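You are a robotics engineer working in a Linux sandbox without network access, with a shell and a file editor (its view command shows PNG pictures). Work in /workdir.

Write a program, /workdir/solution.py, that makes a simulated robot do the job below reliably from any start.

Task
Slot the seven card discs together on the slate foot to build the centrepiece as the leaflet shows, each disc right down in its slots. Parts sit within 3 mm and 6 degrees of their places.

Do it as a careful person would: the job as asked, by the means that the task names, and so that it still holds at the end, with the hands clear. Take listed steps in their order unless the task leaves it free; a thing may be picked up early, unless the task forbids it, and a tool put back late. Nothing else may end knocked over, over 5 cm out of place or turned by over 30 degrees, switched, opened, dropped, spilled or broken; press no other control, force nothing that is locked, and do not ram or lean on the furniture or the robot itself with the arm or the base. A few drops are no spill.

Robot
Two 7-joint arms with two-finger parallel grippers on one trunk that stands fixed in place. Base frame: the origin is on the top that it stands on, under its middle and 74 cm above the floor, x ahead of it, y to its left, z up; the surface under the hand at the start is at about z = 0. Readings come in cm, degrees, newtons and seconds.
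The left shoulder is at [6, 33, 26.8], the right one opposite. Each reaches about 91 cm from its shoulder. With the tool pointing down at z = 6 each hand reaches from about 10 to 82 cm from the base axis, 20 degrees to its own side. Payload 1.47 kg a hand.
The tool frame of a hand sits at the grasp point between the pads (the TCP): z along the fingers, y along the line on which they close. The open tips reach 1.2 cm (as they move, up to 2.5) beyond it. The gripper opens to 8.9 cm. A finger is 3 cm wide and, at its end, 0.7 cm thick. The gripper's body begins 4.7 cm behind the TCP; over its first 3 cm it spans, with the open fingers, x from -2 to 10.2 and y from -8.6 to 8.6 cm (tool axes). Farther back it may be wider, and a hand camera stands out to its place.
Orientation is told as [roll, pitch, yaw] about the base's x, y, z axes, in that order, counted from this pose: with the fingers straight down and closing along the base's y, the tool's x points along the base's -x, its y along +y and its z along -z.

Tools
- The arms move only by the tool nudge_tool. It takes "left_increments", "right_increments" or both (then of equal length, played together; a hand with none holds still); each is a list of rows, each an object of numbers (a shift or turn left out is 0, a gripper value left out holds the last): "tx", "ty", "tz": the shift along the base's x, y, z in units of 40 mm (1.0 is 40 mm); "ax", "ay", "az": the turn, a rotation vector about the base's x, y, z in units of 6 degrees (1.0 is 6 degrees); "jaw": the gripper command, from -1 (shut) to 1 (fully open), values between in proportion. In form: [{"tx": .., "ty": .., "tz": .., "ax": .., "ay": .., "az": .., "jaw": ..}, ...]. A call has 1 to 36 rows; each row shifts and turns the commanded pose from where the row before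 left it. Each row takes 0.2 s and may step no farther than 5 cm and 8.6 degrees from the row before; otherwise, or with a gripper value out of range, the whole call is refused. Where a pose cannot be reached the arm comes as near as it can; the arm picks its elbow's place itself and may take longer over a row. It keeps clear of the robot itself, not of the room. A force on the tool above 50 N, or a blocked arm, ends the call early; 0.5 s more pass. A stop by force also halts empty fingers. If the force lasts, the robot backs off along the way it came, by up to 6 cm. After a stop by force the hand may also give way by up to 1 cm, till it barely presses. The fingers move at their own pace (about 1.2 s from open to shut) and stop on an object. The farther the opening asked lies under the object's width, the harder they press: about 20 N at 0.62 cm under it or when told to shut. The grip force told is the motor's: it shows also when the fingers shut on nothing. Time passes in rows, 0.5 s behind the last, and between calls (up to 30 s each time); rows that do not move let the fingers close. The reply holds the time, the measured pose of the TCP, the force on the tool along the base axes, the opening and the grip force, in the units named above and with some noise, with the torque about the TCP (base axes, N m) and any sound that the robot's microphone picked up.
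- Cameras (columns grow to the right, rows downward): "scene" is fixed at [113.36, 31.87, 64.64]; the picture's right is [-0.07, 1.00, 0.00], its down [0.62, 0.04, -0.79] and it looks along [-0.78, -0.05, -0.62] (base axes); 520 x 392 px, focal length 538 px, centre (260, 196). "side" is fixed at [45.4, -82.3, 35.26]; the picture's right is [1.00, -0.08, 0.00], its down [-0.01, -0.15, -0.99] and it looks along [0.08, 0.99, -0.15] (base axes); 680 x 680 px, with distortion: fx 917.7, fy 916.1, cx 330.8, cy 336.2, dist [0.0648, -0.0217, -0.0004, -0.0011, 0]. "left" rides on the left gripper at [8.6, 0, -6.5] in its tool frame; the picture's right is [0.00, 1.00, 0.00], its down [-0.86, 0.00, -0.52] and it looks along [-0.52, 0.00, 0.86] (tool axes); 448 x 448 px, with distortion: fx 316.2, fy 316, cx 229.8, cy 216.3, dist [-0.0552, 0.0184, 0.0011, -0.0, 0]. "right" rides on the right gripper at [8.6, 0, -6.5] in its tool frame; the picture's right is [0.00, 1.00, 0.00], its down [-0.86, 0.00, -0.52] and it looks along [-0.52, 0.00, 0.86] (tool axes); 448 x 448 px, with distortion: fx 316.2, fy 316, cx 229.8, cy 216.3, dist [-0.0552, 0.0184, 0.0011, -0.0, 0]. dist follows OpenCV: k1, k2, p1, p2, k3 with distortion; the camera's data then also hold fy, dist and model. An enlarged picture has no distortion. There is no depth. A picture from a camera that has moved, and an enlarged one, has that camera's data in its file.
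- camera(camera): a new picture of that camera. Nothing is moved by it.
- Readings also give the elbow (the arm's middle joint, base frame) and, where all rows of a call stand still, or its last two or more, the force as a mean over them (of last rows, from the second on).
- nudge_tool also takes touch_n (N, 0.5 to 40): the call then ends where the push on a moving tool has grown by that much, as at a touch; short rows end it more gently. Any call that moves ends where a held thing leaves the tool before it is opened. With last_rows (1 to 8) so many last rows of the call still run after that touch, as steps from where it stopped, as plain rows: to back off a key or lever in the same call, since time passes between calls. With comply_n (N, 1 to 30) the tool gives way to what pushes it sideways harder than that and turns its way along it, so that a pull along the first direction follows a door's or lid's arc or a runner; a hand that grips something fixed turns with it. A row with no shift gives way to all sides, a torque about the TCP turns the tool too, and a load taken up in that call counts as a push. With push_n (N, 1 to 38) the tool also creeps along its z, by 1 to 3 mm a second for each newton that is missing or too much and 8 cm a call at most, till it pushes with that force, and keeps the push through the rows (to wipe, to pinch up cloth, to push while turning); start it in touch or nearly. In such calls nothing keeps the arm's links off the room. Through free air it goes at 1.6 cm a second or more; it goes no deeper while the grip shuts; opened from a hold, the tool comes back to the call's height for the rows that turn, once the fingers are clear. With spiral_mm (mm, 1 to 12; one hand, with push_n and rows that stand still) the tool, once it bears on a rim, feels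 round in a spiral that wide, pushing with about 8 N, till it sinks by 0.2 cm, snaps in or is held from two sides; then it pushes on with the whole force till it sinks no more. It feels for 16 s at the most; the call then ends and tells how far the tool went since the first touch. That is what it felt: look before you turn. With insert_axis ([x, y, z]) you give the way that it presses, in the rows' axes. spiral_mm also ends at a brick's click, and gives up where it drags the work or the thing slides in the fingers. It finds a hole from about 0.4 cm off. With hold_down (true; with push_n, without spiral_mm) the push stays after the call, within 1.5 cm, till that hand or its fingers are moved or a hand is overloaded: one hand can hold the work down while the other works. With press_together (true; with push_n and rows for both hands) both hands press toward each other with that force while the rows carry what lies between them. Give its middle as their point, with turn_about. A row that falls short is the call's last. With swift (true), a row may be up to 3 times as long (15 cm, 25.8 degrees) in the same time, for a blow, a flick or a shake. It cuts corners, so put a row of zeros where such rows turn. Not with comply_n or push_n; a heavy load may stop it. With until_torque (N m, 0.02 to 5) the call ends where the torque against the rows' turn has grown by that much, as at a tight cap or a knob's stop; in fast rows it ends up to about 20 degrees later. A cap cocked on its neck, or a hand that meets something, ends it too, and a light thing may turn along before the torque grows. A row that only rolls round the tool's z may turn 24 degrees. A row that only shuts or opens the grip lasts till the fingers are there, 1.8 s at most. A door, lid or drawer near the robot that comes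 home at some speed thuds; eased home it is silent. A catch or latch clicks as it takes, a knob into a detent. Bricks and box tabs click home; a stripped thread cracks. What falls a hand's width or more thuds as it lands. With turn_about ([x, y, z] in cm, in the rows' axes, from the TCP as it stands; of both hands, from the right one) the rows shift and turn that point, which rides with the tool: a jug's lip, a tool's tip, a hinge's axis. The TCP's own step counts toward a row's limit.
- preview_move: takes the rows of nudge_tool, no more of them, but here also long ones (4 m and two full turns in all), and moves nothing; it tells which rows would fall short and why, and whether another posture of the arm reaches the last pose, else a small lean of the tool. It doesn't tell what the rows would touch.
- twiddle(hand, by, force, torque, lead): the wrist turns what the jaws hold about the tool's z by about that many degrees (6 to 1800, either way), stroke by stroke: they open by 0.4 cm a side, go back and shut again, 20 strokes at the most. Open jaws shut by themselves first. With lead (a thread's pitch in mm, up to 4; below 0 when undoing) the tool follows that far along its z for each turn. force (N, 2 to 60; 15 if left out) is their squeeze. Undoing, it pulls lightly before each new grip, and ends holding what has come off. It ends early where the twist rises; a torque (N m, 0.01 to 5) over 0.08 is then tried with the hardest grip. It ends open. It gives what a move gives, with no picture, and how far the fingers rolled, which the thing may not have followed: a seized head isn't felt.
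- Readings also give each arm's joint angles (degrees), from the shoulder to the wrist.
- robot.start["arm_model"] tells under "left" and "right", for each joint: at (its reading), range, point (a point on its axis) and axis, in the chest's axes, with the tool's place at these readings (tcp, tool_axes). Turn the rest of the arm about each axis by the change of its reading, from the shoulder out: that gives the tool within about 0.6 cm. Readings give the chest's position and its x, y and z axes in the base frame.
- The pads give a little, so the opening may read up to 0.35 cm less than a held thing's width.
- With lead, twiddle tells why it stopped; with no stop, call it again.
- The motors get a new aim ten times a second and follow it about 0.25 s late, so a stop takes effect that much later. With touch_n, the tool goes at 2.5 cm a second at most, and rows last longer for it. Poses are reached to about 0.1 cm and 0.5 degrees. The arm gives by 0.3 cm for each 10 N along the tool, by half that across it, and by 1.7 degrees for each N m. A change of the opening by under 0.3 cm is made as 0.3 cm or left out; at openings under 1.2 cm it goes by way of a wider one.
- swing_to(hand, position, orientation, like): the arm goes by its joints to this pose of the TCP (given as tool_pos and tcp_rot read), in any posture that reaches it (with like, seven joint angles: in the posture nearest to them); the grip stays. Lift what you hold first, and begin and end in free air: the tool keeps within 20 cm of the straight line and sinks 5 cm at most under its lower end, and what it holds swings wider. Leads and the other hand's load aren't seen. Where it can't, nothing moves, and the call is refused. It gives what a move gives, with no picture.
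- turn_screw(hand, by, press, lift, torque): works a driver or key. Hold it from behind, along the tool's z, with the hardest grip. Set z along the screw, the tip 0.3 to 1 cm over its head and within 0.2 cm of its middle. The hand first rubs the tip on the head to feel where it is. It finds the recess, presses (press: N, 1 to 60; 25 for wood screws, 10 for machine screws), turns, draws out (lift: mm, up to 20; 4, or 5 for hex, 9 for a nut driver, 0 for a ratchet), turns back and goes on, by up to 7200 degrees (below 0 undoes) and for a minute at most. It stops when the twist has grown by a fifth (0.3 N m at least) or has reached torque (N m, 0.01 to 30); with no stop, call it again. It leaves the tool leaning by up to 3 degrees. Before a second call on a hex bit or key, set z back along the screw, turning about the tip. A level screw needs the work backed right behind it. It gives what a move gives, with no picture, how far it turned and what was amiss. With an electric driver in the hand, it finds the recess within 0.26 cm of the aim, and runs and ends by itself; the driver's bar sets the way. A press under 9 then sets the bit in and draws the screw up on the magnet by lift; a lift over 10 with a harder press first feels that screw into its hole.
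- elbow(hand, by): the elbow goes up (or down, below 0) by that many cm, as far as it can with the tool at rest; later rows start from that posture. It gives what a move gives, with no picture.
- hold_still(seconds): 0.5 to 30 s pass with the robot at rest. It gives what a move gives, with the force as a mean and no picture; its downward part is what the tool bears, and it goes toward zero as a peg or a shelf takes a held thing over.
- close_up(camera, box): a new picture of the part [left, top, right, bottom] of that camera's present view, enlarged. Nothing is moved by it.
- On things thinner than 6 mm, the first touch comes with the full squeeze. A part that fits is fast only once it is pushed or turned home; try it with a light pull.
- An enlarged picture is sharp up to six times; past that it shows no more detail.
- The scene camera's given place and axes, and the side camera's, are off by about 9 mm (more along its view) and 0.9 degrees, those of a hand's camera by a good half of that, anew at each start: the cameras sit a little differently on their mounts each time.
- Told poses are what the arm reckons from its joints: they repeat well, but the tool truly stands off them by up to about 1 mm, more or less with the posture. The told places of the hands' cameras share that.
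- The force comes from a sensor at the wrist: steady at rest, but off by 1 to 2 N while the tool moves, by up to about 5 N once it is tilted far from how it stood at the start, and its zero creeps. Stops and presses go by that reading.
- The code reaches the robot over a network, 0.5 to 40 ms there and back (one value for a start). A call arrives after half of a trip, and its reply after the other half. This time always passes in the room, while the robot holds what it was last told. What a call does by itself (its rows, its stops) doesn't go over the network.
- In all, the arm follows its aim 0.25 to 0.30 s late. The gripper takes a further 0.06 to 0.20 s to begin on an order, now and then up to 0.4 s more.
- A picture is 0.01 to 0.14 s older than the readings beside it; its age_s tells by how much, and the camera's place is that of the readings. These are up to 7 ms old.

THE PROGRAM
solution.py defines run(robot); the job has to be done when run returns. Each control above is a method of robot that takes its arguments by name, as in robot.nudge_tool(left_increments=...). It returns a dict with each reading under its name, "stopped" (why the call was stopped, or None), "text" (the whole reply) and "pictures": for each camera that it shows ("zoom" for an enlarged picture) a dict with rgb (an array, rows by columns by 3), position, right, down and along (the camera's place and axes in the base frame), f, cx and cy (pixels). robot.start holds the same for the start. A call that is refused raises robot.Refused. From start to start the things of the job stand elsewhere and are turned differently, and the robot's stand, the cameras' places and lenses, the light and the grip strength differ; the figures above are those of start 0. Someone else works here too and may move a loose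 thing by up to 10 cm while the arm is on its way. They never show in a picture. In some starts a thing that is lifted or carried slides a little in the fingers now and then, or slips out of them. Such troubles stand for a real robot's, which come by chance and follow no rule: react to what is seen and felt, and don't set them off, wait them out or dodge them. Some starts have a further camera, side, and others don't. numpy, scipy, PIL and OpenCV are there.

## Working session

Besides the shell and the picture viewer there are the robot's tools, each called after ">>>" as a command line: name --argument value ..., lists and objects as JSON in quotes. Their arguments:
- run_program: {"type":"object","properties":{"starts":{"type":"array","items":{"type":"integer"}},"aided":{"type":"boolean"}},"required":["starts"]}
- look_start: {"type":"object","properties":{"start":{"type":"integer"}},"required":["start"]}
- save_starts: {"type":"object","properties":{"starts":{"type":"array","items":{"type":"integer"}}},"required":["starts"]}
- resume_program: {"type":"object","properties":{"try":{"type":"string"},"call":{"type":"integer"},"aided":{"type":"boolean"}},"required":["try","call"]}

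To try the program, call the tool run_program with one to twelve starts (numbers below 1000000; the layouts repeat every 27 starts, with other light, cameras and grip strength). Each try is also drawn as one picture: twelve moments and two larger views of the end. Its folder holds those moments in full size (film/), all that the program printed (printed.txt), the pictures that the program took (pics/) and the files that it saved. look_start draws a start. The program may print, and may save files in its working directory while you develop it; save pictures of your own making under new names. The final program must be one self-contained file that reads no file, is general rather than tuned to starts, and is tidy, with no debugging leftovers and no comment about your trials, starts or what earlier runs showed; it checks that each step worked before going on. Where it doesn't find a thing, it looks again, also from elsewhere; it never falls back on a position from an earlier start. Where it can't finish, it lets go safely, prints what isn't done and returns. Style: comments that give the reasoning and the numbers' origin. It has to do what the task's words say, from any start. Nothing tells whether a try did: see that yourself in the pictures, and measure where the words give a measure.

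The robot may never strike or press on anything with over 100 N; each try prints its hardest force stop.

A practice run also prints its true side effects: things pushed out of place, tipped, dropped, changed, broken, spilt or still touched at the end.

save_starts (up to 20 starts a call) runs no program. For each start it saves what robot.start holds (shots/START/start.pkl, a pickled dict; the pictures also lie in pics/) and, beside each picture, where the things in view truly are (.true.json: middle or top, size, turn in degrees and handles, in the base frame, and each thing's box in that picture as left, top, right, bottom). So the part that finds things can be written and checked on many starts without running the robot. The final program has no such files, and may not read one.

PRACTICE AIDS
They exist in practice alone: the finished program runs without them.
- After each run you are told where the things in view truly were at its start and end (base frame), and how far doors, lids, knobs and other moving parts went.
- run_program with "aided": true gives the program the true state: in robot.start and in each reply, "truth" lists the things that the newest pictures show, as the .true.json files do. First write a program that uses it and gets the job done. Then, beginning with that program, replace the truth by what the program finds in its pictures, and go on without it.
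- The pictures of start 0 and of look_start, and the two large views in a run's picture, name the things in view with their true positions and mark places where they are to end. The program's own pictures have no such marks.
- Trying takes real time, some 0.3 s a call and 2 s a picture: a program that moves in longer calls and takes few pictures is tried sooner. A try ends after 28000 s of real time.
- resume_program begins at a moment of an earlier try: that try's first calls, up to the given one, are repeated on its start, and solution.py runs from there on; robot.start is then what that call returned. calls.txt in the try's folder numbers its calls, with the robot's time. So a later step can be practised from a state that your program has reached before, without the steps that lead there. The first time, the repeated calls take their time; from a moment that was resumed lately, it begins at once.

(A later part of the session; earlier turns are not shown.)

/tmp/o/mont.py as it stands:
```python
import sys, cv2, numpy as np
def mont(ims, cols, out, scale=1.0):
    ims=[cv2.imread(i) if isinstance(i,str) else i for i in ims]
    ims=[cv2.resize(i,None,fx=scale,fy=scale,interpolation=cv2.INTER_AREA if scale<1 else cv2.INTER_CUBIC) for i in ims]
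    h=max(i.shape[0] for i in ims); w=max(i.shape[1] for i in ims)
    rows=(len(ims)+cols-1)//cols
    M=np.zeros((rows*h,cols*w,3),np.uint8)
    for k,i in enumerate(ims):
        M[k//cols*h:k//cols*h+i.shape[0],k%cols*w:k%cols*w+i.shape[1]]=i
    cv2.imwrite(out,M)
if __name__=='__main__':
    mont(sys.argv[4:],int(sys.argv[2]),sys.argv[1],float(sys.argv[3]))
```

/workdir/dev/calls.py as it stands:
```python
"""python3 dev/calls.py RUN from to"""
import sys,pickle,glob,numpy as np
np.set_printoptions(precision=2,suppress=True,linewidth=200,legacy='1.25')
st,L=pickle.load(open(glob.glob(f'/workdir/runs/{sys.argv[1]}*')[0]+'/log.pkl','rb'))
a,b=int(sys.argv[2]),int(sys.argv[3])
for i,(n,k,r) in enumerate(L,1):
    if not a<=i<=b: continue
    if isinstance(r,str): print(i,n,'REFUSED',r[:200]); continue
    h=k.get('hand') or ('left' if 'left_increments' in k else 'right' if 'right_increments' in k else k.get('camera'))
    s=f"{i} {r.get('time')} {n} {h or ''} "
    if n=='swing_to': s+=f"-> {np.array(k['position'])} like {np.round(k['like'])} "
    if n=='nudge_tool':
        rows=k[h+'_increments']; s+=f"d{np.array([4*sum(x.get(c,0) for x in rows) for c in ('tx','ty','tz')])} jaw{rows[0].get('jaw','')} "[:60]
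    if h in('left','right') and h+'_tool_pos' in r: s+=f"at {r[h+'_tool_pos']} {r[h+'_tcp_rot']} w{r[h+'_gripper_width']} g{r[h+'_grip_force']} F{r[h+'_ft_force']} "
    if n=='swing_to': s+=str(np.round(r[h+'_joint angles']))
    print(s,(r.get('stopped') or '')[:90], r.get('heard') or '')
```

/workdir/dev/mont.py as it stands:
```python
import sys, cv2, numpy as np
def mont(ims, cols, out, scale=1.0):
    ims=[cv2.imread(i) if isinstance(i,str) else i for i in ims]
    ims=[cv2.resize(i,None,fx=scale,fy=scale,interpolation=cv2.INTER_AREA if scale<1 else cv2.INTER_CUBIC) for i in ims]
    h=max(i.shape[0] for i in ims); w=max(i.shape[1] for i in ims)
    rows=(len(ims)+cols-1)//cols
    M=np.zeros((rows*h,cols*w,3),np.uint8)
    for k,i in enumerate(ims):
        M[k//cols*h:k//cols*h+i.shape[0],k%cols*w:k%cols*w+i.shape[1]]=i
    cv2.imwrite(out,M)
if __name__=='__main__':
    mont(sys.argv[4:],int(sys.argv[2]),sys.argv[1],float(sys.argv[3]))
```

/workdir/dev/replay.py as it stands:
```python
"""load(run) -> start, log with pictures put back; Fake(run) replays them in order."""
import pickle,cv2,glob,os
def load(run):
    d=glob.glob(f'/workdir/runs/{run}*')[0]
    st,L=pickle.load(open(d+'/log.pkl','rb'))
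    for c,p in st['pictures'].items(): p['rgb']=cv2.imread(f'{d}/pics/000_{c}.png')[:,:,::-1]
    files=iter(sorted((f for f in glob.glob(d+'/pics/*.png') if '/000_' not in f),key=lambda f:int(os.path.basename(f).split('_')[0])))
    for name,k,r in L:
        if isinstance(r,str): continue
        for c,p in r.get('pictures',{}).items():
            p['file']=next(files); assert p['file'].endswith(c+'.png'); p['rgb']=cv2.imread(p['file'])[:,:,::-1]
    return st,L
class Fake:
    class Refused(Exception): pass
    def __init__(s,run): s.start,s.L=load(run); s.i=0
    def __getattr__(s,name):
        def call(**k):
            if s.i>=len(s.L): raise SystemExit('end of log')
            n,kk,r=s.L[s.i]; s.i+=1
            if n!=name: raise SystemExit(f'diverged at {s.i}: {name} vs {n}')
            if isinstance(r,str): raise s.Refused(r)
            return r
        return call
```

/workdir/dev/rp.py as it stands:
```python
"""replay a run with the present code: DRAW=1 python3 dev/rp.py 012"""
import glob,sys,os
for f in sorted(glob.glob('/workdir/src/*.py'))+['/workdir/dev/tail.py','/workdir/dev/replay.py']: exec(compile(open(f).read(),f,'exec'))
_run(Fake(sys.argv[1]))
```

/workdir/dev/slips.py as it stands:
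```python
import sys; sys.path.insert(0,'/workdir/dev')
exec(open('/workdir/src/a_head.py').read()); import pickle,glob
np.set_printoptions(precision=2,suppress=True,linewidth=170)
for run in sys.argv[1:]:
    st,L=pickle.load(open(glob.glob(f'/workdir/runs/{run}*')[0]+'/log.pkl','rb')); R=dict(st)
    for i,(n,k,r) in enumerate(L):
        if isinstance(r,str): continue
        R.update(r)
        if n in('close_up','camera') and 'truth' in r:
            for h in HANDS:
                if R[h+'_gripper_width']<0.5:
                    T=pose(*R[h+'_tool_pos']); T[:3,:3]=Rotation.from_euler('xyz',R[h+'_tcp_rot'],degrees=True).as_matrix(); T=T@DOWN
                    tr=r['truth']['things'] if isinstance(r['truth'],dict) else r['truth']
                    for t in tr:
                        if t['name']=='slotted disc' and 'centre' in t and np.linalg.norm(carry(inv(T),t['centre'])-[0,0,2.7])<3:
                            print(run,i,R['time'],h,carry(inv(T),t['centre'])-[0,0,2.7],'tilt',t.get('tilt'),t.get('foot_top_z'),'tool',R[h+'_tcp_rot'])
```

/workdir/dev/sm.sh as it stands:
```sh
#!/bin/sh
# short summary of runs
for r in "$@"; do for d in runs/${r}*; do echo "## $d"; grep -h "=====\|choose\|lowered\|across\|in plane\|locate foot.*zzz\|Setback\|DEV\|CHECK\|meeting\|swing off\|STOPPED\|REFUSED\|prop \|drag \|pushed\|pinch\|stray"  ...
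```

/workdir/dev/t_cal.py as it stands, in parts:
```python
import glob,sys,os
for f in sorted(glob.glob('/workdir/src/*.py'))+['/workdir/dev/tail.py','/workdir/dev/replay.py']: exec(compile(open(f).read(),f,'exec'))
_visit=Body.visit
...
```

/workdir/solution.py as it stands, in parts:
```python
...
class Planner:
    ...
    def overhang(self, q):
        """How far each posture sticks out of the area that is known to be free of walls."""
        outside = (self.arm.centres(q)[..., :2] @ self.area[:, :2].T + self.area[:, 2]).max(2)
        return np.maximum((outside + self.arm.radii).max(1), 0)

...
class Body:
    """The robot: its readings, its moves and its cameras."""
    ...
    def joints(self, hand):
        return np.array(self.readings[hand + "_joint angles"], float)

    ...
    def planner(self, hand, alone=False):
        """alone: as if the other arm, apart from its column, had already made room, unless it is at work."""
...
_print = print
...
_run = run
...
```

```bash
cd /workdir && sh dev/sm.sh 025_start23; python3 dev/calls.py 025_start23 168 210 | cut -c1-250
```

```text
## runs/025_start23
===== pink 39.8
choose 18.8 rack for 3 left  tilt 0 route 3.7
   lowered True [0.03 0.   0.  ] [-0.4, 0.7, 1.2]
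CHECK pink [-0.01  0.    0.01] [ 0.01 -0.08 -0.03] 0.88
===== pink 101.9
choose 10.9 rack for 4 left  tilt 0 route 4.3
   lowered True [-0.03 -0.    2.12] [0.1, -0.5, 0.8]
[24] in plane [ 0.14 -0.    4.76] [ -0.  177.1   0. ] support [0.89] 255 
   across 0.03 0.04
CHECK pink [-0.   -0.01 -0.01] [-0.07  0.01  0.15] 0.93
===== grey 142.6
choose 8.7 rack for 4 left  tilt 0 route 3.7
   lowered True [ 0.03  0.02 -0.02] [-0.1, -0.3, 0.5]
CHECK grey [-0.   -0.01 -0.01] [ 0.09 -0.08  0.02] 0.93
===== grey 181.7
choose 40.8 rack for 3 left  tilt 15 route 14.5
   lowered True [ 0.01 -0.04  2.23] [0.1, -0.2, 1.0]
[42] in plane [ 0.38 -0.02  3.54] [-180.   165.5    0. ] support [0.7] 182 
   across 0.16 1.28
   lowered True [-0.01 -0.02  1.19] [-0.2, -0.2, 0.9]
[46] in plane [ 0.41 -0.07  3.62] [-180.   170.6    0. ] support [0.67] 180 
   across -0.24 1.11
   lowered True [0.   0.02 1.06] [0.2, 0.0, 1.1]
[50] in plane [ 0.44 -0.01  3.61] [-180.   169.5    0. ] support [0.72] 171 
   across 0.07 1.08
   pushed 7 [0.18 1.08]
   pushed 10 [0.23 1.09]
CHECK grey [0.02 0.01 0.74] [ 0.99 -2.5   0.79] 0.36
CHECK grey [ 0.   -0.01  1.07] [ 0.18  0.42 -0.07] 0.62
Setback: a grey disc is not right down in its slots
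DEV at call 182 258.0
[56] stray [67.57 23.06 23.24] [ -88.1 -125.5  -41.1] support [0.0, 0.22] 130 [ 0.75  0.02 -0.66]
[58] stray [76.64 31.36  3.05] [118.6  42.7  49. ] support [0.15, 0.13, 0.09] 881 [-0.58 -0.31  0.76]
   STOPPED 205 swing_to stopped (left hand): the force on the tool passed its limit at 52 N (the readings are from after the stop); the commanded pose
Setback: the left arm was stopped on its way: stopped (left hand): the force on the tool passed its limit at 52 N (the readings are from after the sto
DEV at call 205 293.9
   REFUSED swing_to it found no way there; nothing moved
[63] stray [-40.41 -30.01   2.53] [ 130.  -178.1  -33.8] support [0.08, 0.12] 571 [-0.64 -0.53 -0.56]
   REFUSED swing_to it found no way there; nothing moved
   REFUSED swing_to it found no way there; nothing moved
   REFUSED swing_to it found no way there; nothing moved
   swing off 235 [ -6. -86.  18.  99.  58. 162.  72.] [ 34.  17.  18.   6.  -8. -29.  27.]
   swing off 236 [ 22. -63.  34.  95.  49. 136. 105.] [ 28.  17.   5.   4. -14. -18.  19.]
   swing off 238 [ 18. -54.  38.  60.  73. 120. 142.] [ 16.  12.  17.   2. -26. -15.   7.]
[65] stray [-31.74 -32.05   4.66] [-47.9 151.2  40.4] support [0.0, 0.03, 0.15] 664 [0.56 0.51 0.65]
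   swing off 244 [  0. -99.  14. 102.  73. 164.  89.] [ 45.  27.  33.   7. -22. -44.  27.]
[69] stray [-38.68 -44.85   3.19] [-39.8  87.5  40.9] support [0.1, 0.1] 540 [0.48 0.58 0.65]
[71] stray [-39.47 -46.67   3.05] [152.   53.8 -29.8] support [0.24, 0.08, 0.05] 825 [-0.41 -0.77 -0.5 ]
[75] stray [-42.93 -49.36   2.46] [131.5   8.6 -47.3] support [0.08, 0.04] 547 [-0.51 -0.45 -0.73]
[77] stray [-32.48 -42.25  23.31] [ 2.  92.2 49.2] support [0.12, 0.12, 0.11] 564 [-0.02  0.65  0.76]
[81] stray [-40.64 -59.41   3.16] [-47.  120.1  45.2] support [0.29, 0.21] 543 [0.52 0.48 0.71]
[83] stray [-40.86 -59.9    2.85] [128.6  46.7 -49.9] support [0.23, 0.2, 0.28] 762 [-0.5  -0.4  -0.76]
[87] stray [-35.76 -61.77   2.46] [-30.7 127.7  47.6] support [0.21, 0.19] 567 [0.34 0.58 0.74]
   STOPPED 299 swing_to stopped (right hand): the force on the tool passed its limit at 50 N (the readings are from after the stop); the commanded pos
Setback: the right arm was stopped on its way: stopped (right hand): the force on the tool passed its limit at 50 N (the readings are from after the s
DEV at call 299 466.2
[91] stray [16.28 -2.76 10.28] [84.7 13.9  2. ] support [0.65, 0.68] 613 [-1.    0.09  0.03]
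===== grey 482.1
choose 15.9 loose grey disc left  tilt 14 route 5.2
   lowered True [ 0.03 -0.04  0.01] [0.1, -1.0, 1.6]
CHECK grey [0.   0.03 0.02] [ 0.01 -0.07 -0.17] 0.93
===== green 525.9
choose 11.9 rack for 4 left  tilt 0 route 3.6
   lowered True [ 0.09 -0.01 -0.08] [-0.2, -0.4, 1.8]
CHECK green [0.   0.01 0.  ] [ 0.02  0.02 -0.04] 0.93
===== green 575.0
choose 24.4 rack for 3 left  tilt 0 route 4.1
   lowered True [ 0.   -0.03 -0.08] [-0.1, -0.5, 1.7]
CHECK green [ 0.02 -0.01 -0.  ] [-0.16  0.01 -0.36] 0.92
===== gold 617.1
choose 7.3 rack for 4 left  tilt 0 route 3.2
   lowered True [ 0.   -0.02 -0.04] [-0.2, -0.7, 1.2]
CHECK gold [-0.02  0.01 -0.  ] [-0.04 -0.14  0.52] 0.98
168 239.5 swing_to right -> [31.92  4.2  35.34] like [ 47.  16.   2.  75.  11. 111.  28.] at [31.9, 4.15, 35.34] [0.0, -25.1, -156.5] w1.76 g0.1 F[0.0, 0.1, 0.2] [ 47.  16.   3.  75.  11. 111.  28.]  
169 240.5 hold_still    
170 None close_up right   
171 242.1 nudge_tool left d[ 0.    0.   -1.28] jaw at [16.13, -3.03, 13.91] [0.1, -9.4, 83.7] w0.24 g19.3 F[0.4, 0.0, 1.8]  stopped in row 3 (left hand): the force on the tool changed by as much as was asked; the c 
172 243.4 nudge_tool left d[ 0.    0.   -1.28] jaw at [16.14, -3.08, 13.92] [0.1, -9.4, 83.7] w0.24 g18.9 F[0.1, -0.3, 1.7]  stopped in row 4 (left hand): the force on the tool changed by as much as was asked; the c 
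173 244.3 nudge_tool left d[0 0 0] jaw-0.5955056179775281 at [16.15, -2.98, 13.9] [0.1, -9.4, 83.7] w1.8 g0.1 F[0.3, -0.3, 0.1]   
174 245.7 nudge_tool left d[0. 0. 9.] jaw at [16.1, -2.94, 22.84] [0.1, -9.4, 83.6] w1.8 g0.1 F[-0.1, -0.1, 0.0]   
175 248.3 swing_to right -> [ 43.86 -11.15  42.47] like [30. -5.  0. 90.  0. 95.  0.] at [43.87, -11.1, 42.46] [0.0, -0.1, -150.1] w1.76 g0.0 F[-0.1, 0.2, -0.3] [35. -5. -5. 90. -0. 95.  0.]  
176 250.0 swing_to left -> [19.35 -6.53 39.88] like [70. -6.  2. 94. -1. 96. 15.] at [19.41, -6.57, 39.94] [-2.6, -4.2, 123.7] w1.8 g0.0 F[0.0, -0.4, -0.2] [65. -6.  6. 94. -1. 96. 15.]  
177 251.8 swing_to left -> [21.12 -3.28 23.2 ] like [ 67. -15.   0. 132.   0.  63.  61.] at [21.09, -3.31, 23.19] [-0.1, -0.1, 173.5] w1.8 g0.0 F[0.6, -0.3, 0.3] [ 64. -14.   3. 132.   1.  63.  60.]  
178 252.8 hold_still    
179 None close_up left   
180 257.0 swing_to left -> [ 7.1  -6.8  30.33] like [ 89. -16.  -1. 121.  -0.  75. -68.] at [7.09, -6.85, 30.37] [-0.2, -0.1, 23.6] w1.8 g0.1 F[-0.1, -0.6, 0.5] [ 87. -16.   1. 121.   0.  75. -68.]  
181 258.0 hold_still    
182 None close_up left   
183 259.7 swing_to left -> [ 5.83 -8.73 38.  ] like [ 89. -11.   1. 104.   0.  87. -60.] at [5.84, -8.77, 38.05] [0.1, -0.3, 29.9] w1.8 g0.0 F[0.1, -0.2, -0.1] [ 86. -11.   4. 103.   0.  88. -60.]  
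184 260.8 hold_still    
185 None camera left   
186 262.9 swing_to right -> [ 48.23 -21.69  42.47] like [15. -5.  0. 90.  0. 95.  0.] at [48.2, -21.73, 42.48] [0.0, -0.1, -165.1] w1.76 g0.0 F[0.1, 0.0, 0.2] [16. -5. -1. 90.  0. 95.  0.]  
187 265.7 swing_to left -> [46.11 12.22 31.14] like [  26.   -5.    2.  109.    0.   76. -122.] at [46.06, 12.15, 31.22] [-0.1, 0.0, 30.5] w1.8 g0.0 F[0.2, -0.2, 0.4] [  28.   -6.   -0.  109.    0.   76. -122.]  
188 266.8 hold_still    
189 None close_up left   
190 269.5 swing_to left -> [68.28 25.43 25.  ] like [   7.   32.    0.   69.   -0.   79. -143.] at [68.29, 25.4, 24.94] [0.0, 0.2, 30.0] w1.8 g0.0 F[0.2, -0.3, 0.3] [   6.   32.    2.   69.   -1.   79. -143.]  
191 270.5 hold_still    
192 None close_up left   
193 274.1 swing_to left -> [41.62 27.79 44.94] like [  9. -18.  -0.  98.  -0. 100. -95.] at [41.52, 27.73, 44.94] [0.1, -0.1, 76.6] w1.8 g0.0 F[0.2, -0.2, 0.4] [  8. -18.   1.  98.   0. 100. -95.]  
194 276.2 swing_to left -> [67.48 23.41 36.93] like [  9.  44.   1.  30.  -1. 107. -74.] at [67.44, 23.31, 36.94] [0.0, -0.2, 97.4] w1.8 g0.0 F[1.0, -0.5, 1.1] [  9.  43.   1.  30.  -1. 106. -73.]  
195 277.2 hold_still    
196 None close_up left   
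197 280.8 swing_to right -> [ 49.72 -33.01  42.47] like [ 0. -5.  0. 90.  0. 95.  0.] at [49.72, -33.03, 42.45] [-0.3, -0.1, 179.8] w1.76 g0.0 F[-0.1, 0.0, 0.3] [ 8. -5. -8. 90. -0. 95.  1.]  
198 283.6 swing_to left -> [31.31  6.55 50.42] like [ 47. -12.  -1.  83.  -0. 109. -23.] at [31.36, 6.53, 50.46] [-0.2, -0.1, 111.0] w1.8 g0.1 F[0.0, -0.2, 0.1] [ 46. -12.   1.  82.  -0. 109. -23.]  
199 285.1 swing_to left -> [ 21.22 -11.39  25.  ] like [ 66.  -1.   5. 114.   0.  67.  11.] at [21.3, -11.43, 25.05] [-0.3, -0.2, 120.1] w1.8 g0.1 F[0.3, -0.3, 0.2] [ 54.  -1.  17. 114.  -0.  67.  11.]  
200 286.2 hold_still    
201 None camera left   
202 287.3 hold_still    
203 None camera left   
204 292.3 swing_to left -> [47.54 18.24 51.59] like [ 15.   6.   5.  60.   0. 114. 109.] at [47.52, 18.18, 51.59] [-0.1, -0.7, -91.2] w1.8 g0.0 F[0.3, -0.4, 0.1] [ 17.   6.   3.  61.   0. 114. 108.]  
205 293.9 swing_to left -> [72.45 36.91 25.  ] like [ -3.  45.  -0.  49.   0.  87. 154.] at [69.47, 32.08, 31.13] [-0.6, -0.1, -35.7] w1.8 g0.1 F[-0.7, -0.3, 2.6] [  1.  38.   0.  50.   1.  92. 145.] stopped (left hand): the force on the tool passed 
206 295.5 nudge_tool left d[0.   0.   6.87] jaw at [69.52, 32.1, 32.42] [-0.7, 0.0, -35.8] w1.8 g0.0 F[-4.0, -0.2, 1.7]  stopped in row 2 (left hand): the force on the tool changed by as much as was asked; the c 
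207 None camera scene   
208 None camera left   
209 None camera right   
210 297.9 swing_to left -> [51.63 10.31 45.  ] like [ 26.  13.   0.  63.  -0. 104. 124.] at [51.59, 10.28, 44.99] [0.2, -0.1, -82.5] w1.8 g0.1 F[0.0, -0.3, 0.4] [ 26.  13.   0.  63.   0. 103. 124.]  
```

```bash
cd /workdir && python3 dev/calls.py 025_start23 285 304 | cut -c1-250
```

```text
285 444.8 hold_still    
286 None close_up right   
287 447.9 swing_to right -> [-32.48 -52.7   25.  ] like [124. -32.  70. 120.  31.  74. 138.] at [-32.52, -52.68, 24.98] [0.0, 0.2, -136.7] w1.76 g0.0 F[0.1, -0.2, 0.2] [123. -33.  71. 120.  32.  75. 138.]  
288 449.0 hold_still    
289 None close_up right   
290 453.0 swing_to left -> [ 28.22 -20.73  38.  ] like [68. 26. -0. 57.  0. 97. 68.] at [28.27, -20.66, 38.02] [0.0, 0.1, -180.0] w1.8 g0.0 F[0.1, -0.6, 0.7] [66. 26.  2. 58. -1. 97. 68.]  
291 454.0 hold_still    
292 None camera left   
293 457.1 swing_to right -> [-33.13 -44.79  25.  ] like [127. -28.  60. 125.  26.  72. 128.] at [-33.11, -44.73, 24.93] [0.2, -0.1, -132.6] w1.76 g0.1 F[0.0, 0.2, 0.1] [125. -30.  61. 125.  28.  72. 126.]  
294 458.1 hold_still    
295 None close_up right   
296 461.1 swing_to right -> [-19.92 -38.87  43.08] like [139. -45.  27. 114.  20. 107. 135.] at [-19.84, -38.84, 43.09] [0.0, -0.2, -150.2] w1.76 g0.1 F[0.1, -0.2, 0.5] [134. -47.  29. 114.  22. 108. 132.]  
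297 462.2 hold_still    
298 None close_up right   
299 466.2 swing_to right -> [-26.76 -56.92  25.  ] like [119. -67.  63. 122.  56.  98. 135.] at [-25.14, -53.97, 31.5] [-0.7, -0.4, -144.7] w1.76 g0.1 F[0.3, 0.3, -0.2] [123. -61.  55. 119.  46. 101. 135.] stopped (right hand): the force on the tool 
300 469.4 nudge_tool right d[0.  0.  6.5] jaw at [-25.11, -53.9, 38.05] [-0.7, -0.6, -144.7] w1.76 g0.1 F[0.1, -0.1, 0.1]   
301 None camera scene   
302 None camera left   
303 None camera right   
304 472.6 swing_to left -> [26.61 -8.73 38.  ] like [55. -2.  9. 94.  0. 88. 34.] at [26.66, -8.77, 38.05] [-0.2, 0.0, 150.1] w1.8 g0.0 F[0.0, -0.9, 0.7] [60. -1.  4. 94. -0. 88. 34.]  
```

View /workdir/runs/025_start23/film.png

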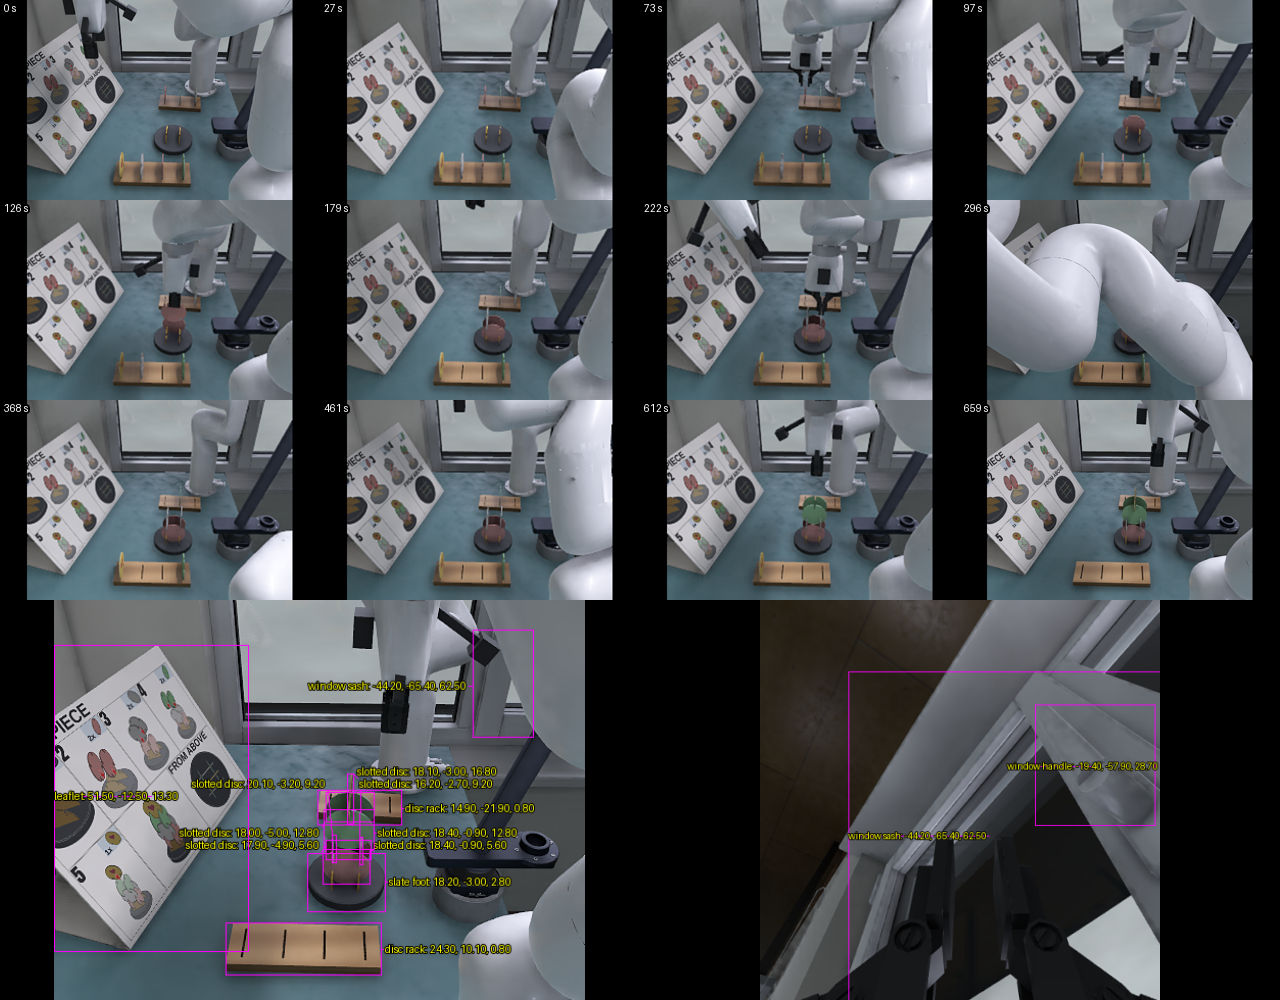

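```bash
cd /workdir && rm -f view/dbg_*; DRAW=1 timeout 500 python3 dev/rp.py 025_start23 > view/rp.txt 2>&1; grep -n "" view/rp.txt | sed -n '/===== grey 181/,/Setback: the left/p' | cut -c1-170
```

```text
75:===== grey 181.7
76:choose 40.8 rack for 3 left  tilt 15 route 14.5
77:[34] locate rack for 3 [ 14.98 -21.85   0.  ] [84.7  0.   0. ] support [0.67] 624 
78:[35] measure [  9.52 -21.35   4.22] [84.7  2.  -0.1] support [0.93] 302 [-0.   -0.02  0.01 -0.05  2.01  0.03]
79:   card [ 0.28  0.11 -0.1 ] [41, 3, 32, 44] [258, 258, 134, 189]
80:[36] measure [  9.45 -21.34   4.13] [84.6  2.1 -0.2] support [0.91, 0.92] 537 [ 0.    0.07 -0.09 -0.17  0.04 -0.09]
81:[37] in fingers [-0.01 -0.05  2.66] [-180.   164.9    0. ] support [0.91] 85 
82:[38] locate foot [18.2  -3.    0.05] [83.7  0.   0. ] support [0.92] 891 
83:   mouths [ 2.   -0.01 -1.06 -2.   -0.01 -1.05] held [-0.01 -0.05  2.66] -164.9
84:[39] in fingers [-0.01 -0.02  2.66] [-180.   164.9    0. ] support [0.86] 85 
85:[40] locate foot [18.15 -2.97  0.02] [83.2  0.   0. ] support [0.76] 669 
86:   mouths [ 2.07  0.02 -1.05 -1.96 -0.01 -1.05] held [-0.01 -0.02  2.66] -164.9
87:   lowered True [ 0.01 -0.04  2.23] [0.1, -0.2, 1.0]
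88:[41] locate foot [17.41 -4.02  0.05] [83.7  0.   0. ] support [0.76] 845 
89:[42] in plane [ 0.38 -0.02  3.54] [-180.   165.5    0. ] support [0.7] 182 
90:   across 0.16 1.28
91:[43] in fingers [ 0.38 -0.07  3.54] [-180.   165.5    0. ] support [0.98] 90 
92:[44] locate foot [18.21 -2.94  0.  ] [83.6  0.   0. ] support [0.91] 699 
93:   mouths [ 2.04 -0.   -1.03 -1.98  0.01 -1.04] held [ 0.38 -0.07  3.54] -165.5
94:   lowered True [-0.01 -0.02  1.19] [-0.2, -0.2, 0.9]
95:[45] locate foot [17.48 -3.94  0.11] [83.8  0.   0. ] support [0.8] 817 
96:[46] in plane [ 0.41 -0.07  3.62] [-180.   170.6    0. ] support [0.67] 180 
97:   across -0.24 1.11
98:[47] in fingers [ 0.41 -0.01  3.62] [-180.   170.6    0. ] support [0.96] 92 
99:[48] locate foot [18.14 -2.95  0.  ] [83.7  0.   0. ] support [0.76] 727 
100:   mouths [ 2.05  0.01 -1.03 -2.03  0.01 -1.05] held [ 0.41 -0.01  3.62] -170.6
101:   lowered True [0.   0.02 1.06] [0.2, 0.0, 1.1]
102:[49] locate foot [17.45 -3.95  0.1 ] [83.7  0.   0. ] support [0.81] 816 
103:[50] in plane [ 0.44 -0.01  3.61] [-180.   169.5    0. ] support [0.72] 171 
104:   across 0.07 1.08
105:   pushed 7 [0.18 1.08]
106:   pushed 10 [0.23 1.09]
107:[51] locate foot [18.23 -2.96  0.13] [83.9  0.   0. ] support [0.64] 1062 
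108:CHECK grey [0.02 0.01 0.74] [ 0.99 -2.5   0.79] 0.36
109:[52] locate foot [18.21 -2.94  0.02] [83.8  0.   0. ] support [0.64] 1029 
110:CHECK grey [ 0.   -0.01  1.07] [ 0.18  0.42 -0.07] 0.62
111:Setback: a grey disc is not right down in its slots
112:seek 0 1.93 [50.41 14.78 17.14] [-0.86 -0.51  0.07]
113:[53] trace
114:   closer 2.48 [76.94 30.43  3.47] [ 0.78  0.45 -0.45]
115:[54] trace
116:   closer 6.66 [67.48 23.41 22.93] [ 0.72  0.1  -0.68]
117:[55] trace
118:   spins [(-31, -92), (149, -95), (-122, -90), (58, -97)]
119:[56] stray [67.57 23.06 23.24] [ -88.1 -125.5  -41.1] support [0.0, 0.22] 130 [ 0.75  0.02 -0.66]
120:   closer 4.71 [77.98 31.42  3.04] [-0.63 -0.44  0.64]
121:[57] trace
122:   spins [(-126, -723), (54, -723), (38, -669), (-142, -678)]
123:[58] stray [76.64 31.36  3.05] [118.6  42.7  49. ] support [0.15, 0.13, 0.09] 881 [-0.58 -0.31  0.76]
124:seek 1 4.46 [81.65 33.    2.35] [ 0.54  0.41 -0.73]
125:[59] trace
126:Setback: the left arm was stopped on its way: stopped (left hand): the force on the tool passed its limit at 52 N (the readings are from after the stop); the commande
```

```bash
cd /workdir && python3 dev/mont.py view/m.jpg 3 0.8 view/dbg_041.jpg view/dbg_042.jpg view/dbg_046.jpg view/dbg_050.jpg view/dbg_051.jpg view/dbg_052.jpg; python3 dev/slips.py 025_start23 | tail -40
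```

```text
025_start23 57 88.4 left [-0.08  0.03  0.07] tilt 0 [9.1, 16.1] tool [0.0, -0.1, 173.7]
025_start23 60 91.9 left [-0.06  0.04  0.06] tilt 0 [5.1, 12.1] tool [0.0, -0.1, 173.6]
025_start23 85 127.3 left [0.09 0.04 2.03] tilt 3 [9.9, 17.3] tool [0.0, 0.3, 173.8]
025_start23 88 132.2 left [0.1  0.05 2.03] tilt 4 [2.8, 10.3] tool [0.0, -0.1, 173.3]
025_start23 91 134.9 left [0.15 0.01 2.  ] tilt 3 [2.0, 9.4] tool [0.1, 0.2, 173.9]
025_start23 112 164.7 left [ 0.02 -0.02  0.06] tilt 0 [12.7, 19.7] tool [0.1, 0.4, 83.8]
025_start23 115 169.2 left [ 0.05 -0.03  0.07] tilt 0 [8.7, 15.8] tool [0.1, 0.4, 83.8]
025_start23 142 211.5 left [0.54 0.06 0.94] tilt 8 [14.3, 22.2] tool [0.0, -15.2, 83.6]
025_start23 145 216.6 left [0.47 0.02 0.88] tilt 8 [7.2, 15.2] tool [0.0, -15.2, 84.1]
025_start23 150 222.3 left [0.44 0.03 0.92] tilt 8 [6.5, 14.4] tool [0.1, -15.2, 83.0]
025_start23 154 225.4 left [0.42 0.02 0.94] tilt 9 [8.1, 16.1] tool [-0.1, -14.3, 83.1]
025_start23 161 233.2 left [0.46 0.03 0.91] tilt 9 [6.3, 14.3] tool [0.0, -14.8, 83.5]
025_start23 165 236.2 left [0.48 0.06 0.91] tilt 14 [8.0, 16.5] tool [0.1, -9.4, 83.7]
025_start23 169 240.5 left [0.47 0.03 0.88] tilt 14 [6.0, 14.5] tool [0.1, -9.4, 83.7]
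025_start23 328 506.3 left [-0.   -0.01 -0.01] tilt 0 [15.7, 22.7] tool [0.0, 0.2, 83.6]
025_start23 331 511.2 left [-0.05  0.04 -0.02] tilt 0 [8.7, 15.7] tool [0.1, 0.1, 84.1]
025_start23 365 556.5 left [-0.05 -0.05  0.02] tilt 0 [16.3, 23.3] tool [0.2, -0.5, 173.8]
025_start23 368 560.2 left [-0.06 -0.04 -0.06] tilt 0 [12.3, 19.3] tool [0.0, -0.1, 173.7]
025_start23 395 599.6 left [ 0.06  0.05 -0.01] tilt 0 [19.4, 26.4] tool [0.0, 0.0, 173.5]
025_start23 398 604.6 left [ 0.01  0.03 -0.07] tilt 0 [12.4, 19.3] tool [0.1, 0.1, 174.0]
025_start23 429 645.2 left [-0.07  0.05 -0.06] tilt 0 [20.3, 27.3] tool [0.0, -0.1, 83.7]
025_start23 432 648.9 left [-0.01  0.03 -0.03] tilt 0 [16.4, 23.4] tool [0.0, -0.1, 84.2]
```

View /workdir/view/m.jpg

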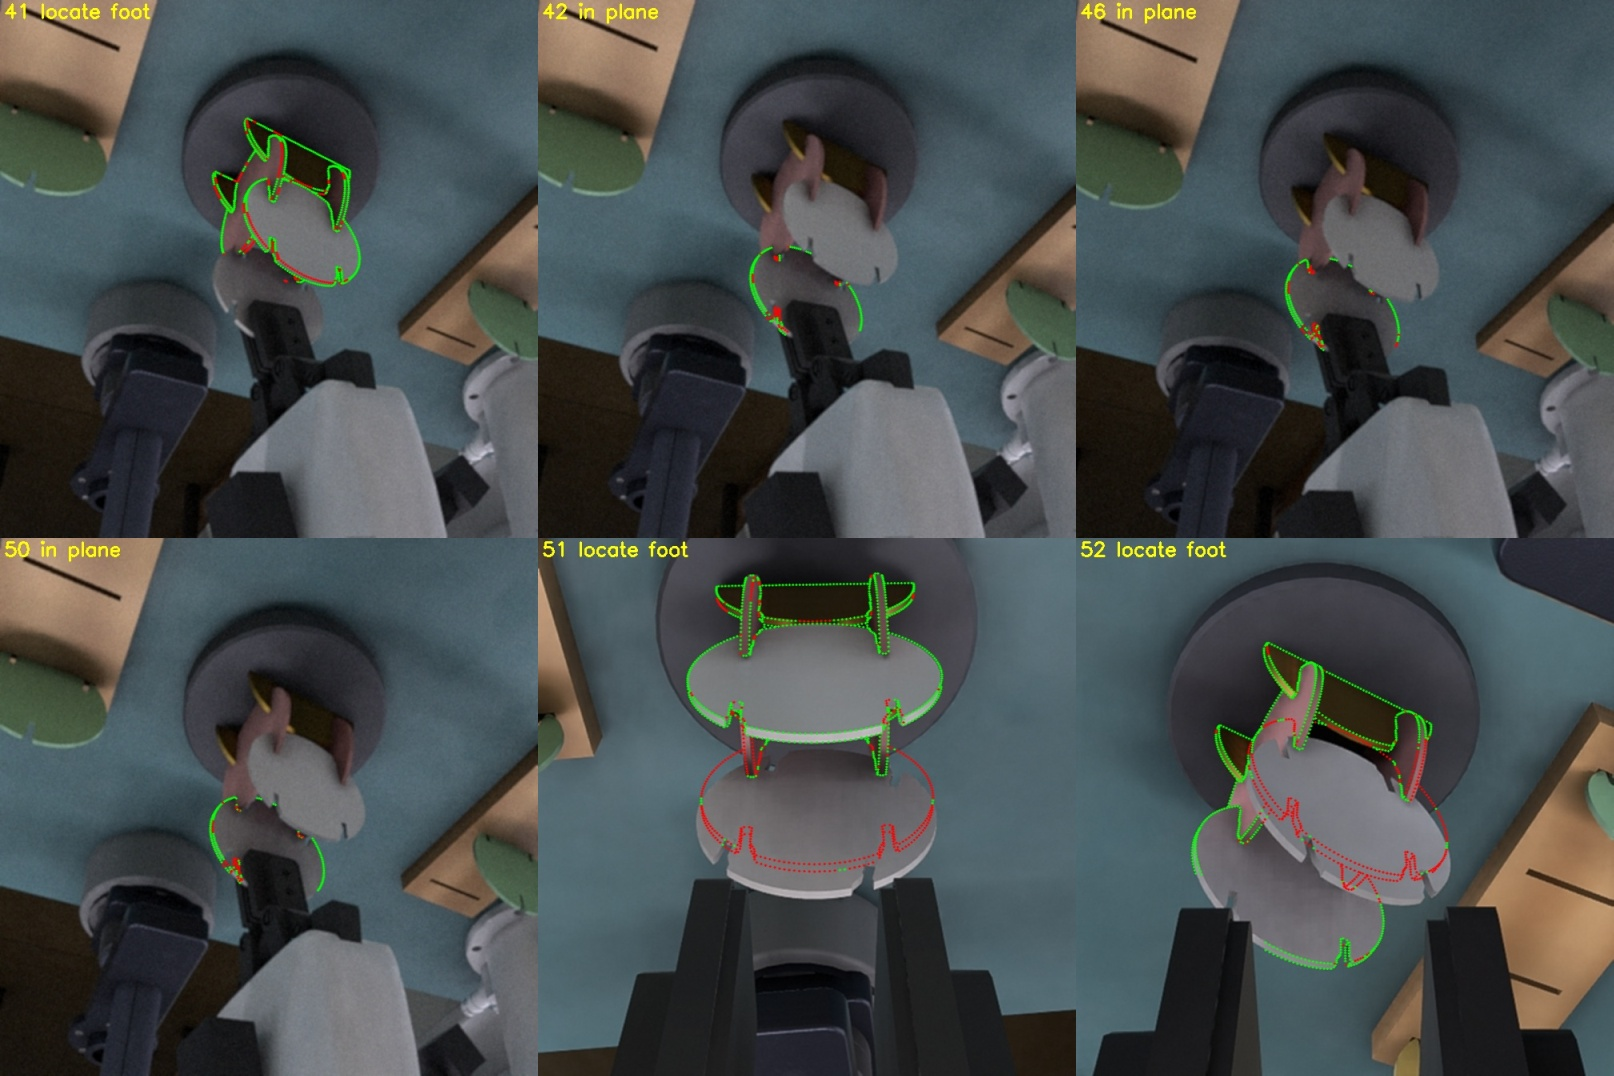

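```bash
cd /workdir && for r in 021_start0 021_start1 021_start7 022_start13 022_start15 022_start17 022_start2 025_start12; do python3 dev/slips.py $r 2>/dev/null | awk '{ if ($0 ~ /tilt ([2-9]|[1-9][0-9]) /) print }' | cut -c1-100 | awk 'NR%2==1' | head -6; done
cat > dev/t_over.py <<'EOF'
import glob,sys,os
src=sys.argv[2] if len(sys.argv)>2 else None
code=open(glob.glob(f'/workdir/runs/{sys.argv[1]}*/solution.py')[0]).read()
exec(compile(code,'sol','exec')); exec(open('/workdir/dev/replay.py').read())
fake=Fake(sys.argv[1]); out=[]
_call=Body.call
def call(self,control,**k):
    r=_call(self,control,**k)
    if control=='swing_to':
        o=self.planner(k['hand']).overhang(np.array([self.joints(k['hand']),k['like']])).round()
        if o.max()>1: out.append((fake.i,int(o[0]),int(o[1]))+(('STOP',) if r['stopped'] else ()))
    return r
Body.call=call
try: _run(fake)
except BaseException as e: _print(repr(e))
_print(sys.argv[1],out)
EOF
(python3 dev/t_over.py 025_start23 | tail -1; python3 dev/t_over.py 025_start12 | tail -1 ) & (for r in 022_start13 022_start15 022_start17 022_start2; do python3 dev/t_over.py $r | tail -1; done); wait
```

```text
021_start1 199 295.5 right [0.23 0.01 0.4 ] tilt 4 [15.0, 22.5] tool [0.0, -15.1, -69.8]
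021_start1 215 334.1 right [0.13 0.06 0.4 ] tilt 4 [6.6, 14.1] tool [0.1, -15.0, -69.8]
021_start7 176 265.7 left [-0.19 -0.01  1.7 ] tilt 4 [13.8, 21.3] tool [0.1, 0.4, 105.7]
021_start7 183 275.3 left [-0.18  0.03  1.71] tilt 4 [5.6, 13.0] tool [-0.2, 0.1, 105.6]
022_start13 [(15, 3, 1), (30, 2, 1), (37, 3, 3), (86, 3, 4), (92, 3, 2), (184, 2, 1)]
022_start15 [(9, 3, 3), (74, 3, 1), (202, 2, 0)]
025_start23 [(18, 1, 2), (190, 5, 5), (194, 3, 3), (205, 6, 10, 'STOP'), (222, 5, 5), (223, 13, 13), (225, 19, 19), (229, 19, 19), (231, 15, 15), (233, 7, 7), (235, 7, 2), (236, 3, 4), (238, 0, 2), (239, 2, 2), (240, 18, 18), (244, 10, 6), (255, 3, 3), (256, 4, 4), (257, 19, 19), (260, 25, 25), (263, 26, 26), (269, 30, 30), (272, 18, 18), (275, 32, 32), (281, 30, 30), (284, 36, 36), (287, 36, 36), (293, 32, 32), (296, 18, 18), (299, 32, 35, 'STOP')]
022_start17 [(19, 6, 1), (53, 16, 16), (149, 12, 12), (195, 15, 15), (232, 24, 24), (262, 19, 19), (269, 16, 16)]
025_start12 []
022_start2 [(18, 1, 2)]
```

```bash
cd /workdir && for c in 53 149 195 232 262; do python3 dev/calls.py 022_start17 $((c-1)) $((c+1)) | cut -c1-220; echo; done; python3 dev/mont.py view/m.jpg 3 1.0 runs/022_start17/film/00_*.png runs/022_start17/film/05_*.png runs/022_start17/film/09_*.png runs/025_start23/pics/000_scene.png $(ls runs/025_start23/pics/*_left.png | sed -n '6,7p')
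```

```text
52 99.2 swing_to right -> [ 40.68 -23.71  50.07] like [ 14. -13.   0.  85.   0. 108.   0.] at [40.64, -23.71, 50.18] [-0.3, 0.2, -165.1] w1.8 g0.1 F[0.2, 0.0, -0.2] [ 14. -14.   0.  85.   0. 108.  -0.]  
53 100.7 swing_to right -> [ 39.54 -45.91  50.19] like [-21. -13.   0.  85.   0. 109.   0.] at [39.49, -46.04, 50.21] [-0.3, 0.2, 158.8] w1.8 g0.0 F[-0.5, -0.1, 0.3] [-21. -13.  -1.  85.   0. 109.  -0.]  
54 103.8 swing_to right -> [ -3.33 -67.78  50.45] like [-105.  -13.   -0.   84.   -0.  109.    0.] at [-3.21, -67.79, 50.36] [0.0, -0.3, 75.0] w1.8 g0.1 F[0.0, 0.0, -0.2] [-102.  -13.   -2.   84.   -1.  110.    1.]  

148 239.1 swing_to right -> [ -3.24 -67.81  50.45] like [-106.  -13.    1.   84.    0.  109.    0.] at [-3.21, -67.87, 50.4] [0.0, 0.0, 75.0] w1.8 g0.2 F[-0.2, 0.1, -0.3] [-99. -13.  -5.  84.  -1. 109.   1.]  
149 241.6 swing_to right -> [ 38.63 -41.09  46.94] like [-57. -29.  25. 101.  17. 101.  18.] at [38.62, -41.12, 46.9] [-5.3, 2.6, 131.5] w1.8 g0.0 F[0.0, 0.2, -0.4] [-55. -29.  24. 102.  16. 101.  19.]  
150 243.3 swing_to right -> [17.56  1.43 24.7 ] like [-10. -56.  59. 131.  46.  88.  30.] at [17.51, 1.33, 24.68] [0.0, 0.1, -179.9] w1.8 g0.1 F[0.0, 0.2, -0.3] [-11. -58.  59. 131.  47.  89.  30.]  

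194 302.3 swing_to right -> [ 37.13 -15.03  50.13] like [ 29. -13.   1.  85.   0. 109.   0.] at [37.11, -14.99, 50.12] [0.0, 0.0, -150.0] w1.8 g0.2 F[0.0, 0.1, -0.2] [ 30. -13.   0.  85.   0. 109.   0.]  
195 304.8 swing_to right -> [ 40.08 -44.57  50.25] like [-19. -13.   0.  84.   0. 109.   0.] at [40.13, -44.52, 50.24] [0.0, 0.1, 161.4] w1.8 g0.1 F[0.0, 0.0, -0.3] [-18. -13.  -0.  84.   0. 109.   0.]  
196 308.0 swing_to right -> [ -3.33 -67.78  50.45] like [-105.  -13.   -0.   84.   -0.  109.    0.] at [-3.22, -67.82, 50.49] [-0.2, 0.0, 75.0] w1.8 g0.0 F[0.2, -0.2, -0.2] [-101.  -13.   -3.   84.   -0.  109.    1.]  

231 355.5 swing_to right -> [ -3.37 -67.77  50.54] like [-105.  -13.    0.   83.   -0.  110.    0.] at [-3.38, -67.79, 50.67] [0.2, 0.1, 75.0] w1.8 g0.0 F[0.1, -0.2, -0.3] [-98. -13.  -5.  83.  -1. 110.   1.]  
232 358.1 swing_to right -> [ 48.59 -47.46  45.63] like [-19.   0.   1.  79.  -0. 101.  40.] at [48.66, -47.43, 45.62] [0.1, 0.0, 121.3] w1.8 g0.1 F[-0.2, -0.2, -0.2] [-33.   0.  14.  79.  -0. 101.  40.]  
233 361.2 swing_to right -> [14.39  2.   38.21] like [ 77. -22.  -0. 113.  -0.  89.  84.] at [14.38, 1.98, 38.24] [0.0, 0.0, 172.5] w1.8 g0.0 F[0.1, -0.1, -0.3] [ 73. -22.   2. 113.   1.  89.  83.]  

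261 None close_up left   
262 404.8 swing_to right -> [ 32.79 -57.85  40.54] like [-13. -20. -28. 105.   0.  95.  -0.] at [32.63, -58.01, 40.48] [-9.9, -2.3, 141.0] w1.8 g0.0 F[-0.2, -0.5, -0.2] [-13. -20. -28. 105.   0.  95.  -1.]  
263 406.2 swing_to right -> [ -5.46 -69.37  35.46] like [-45. -20. -60. 105.   0.  95.   0.] at [-5.65, -69.36, 35.43] [-17.8, -9.3, 79.5] w1.8 g0.1 F[-0.2, -0.3, -0.5] [-45. -20. -60. 105.   0.  95.  -1.]  
```

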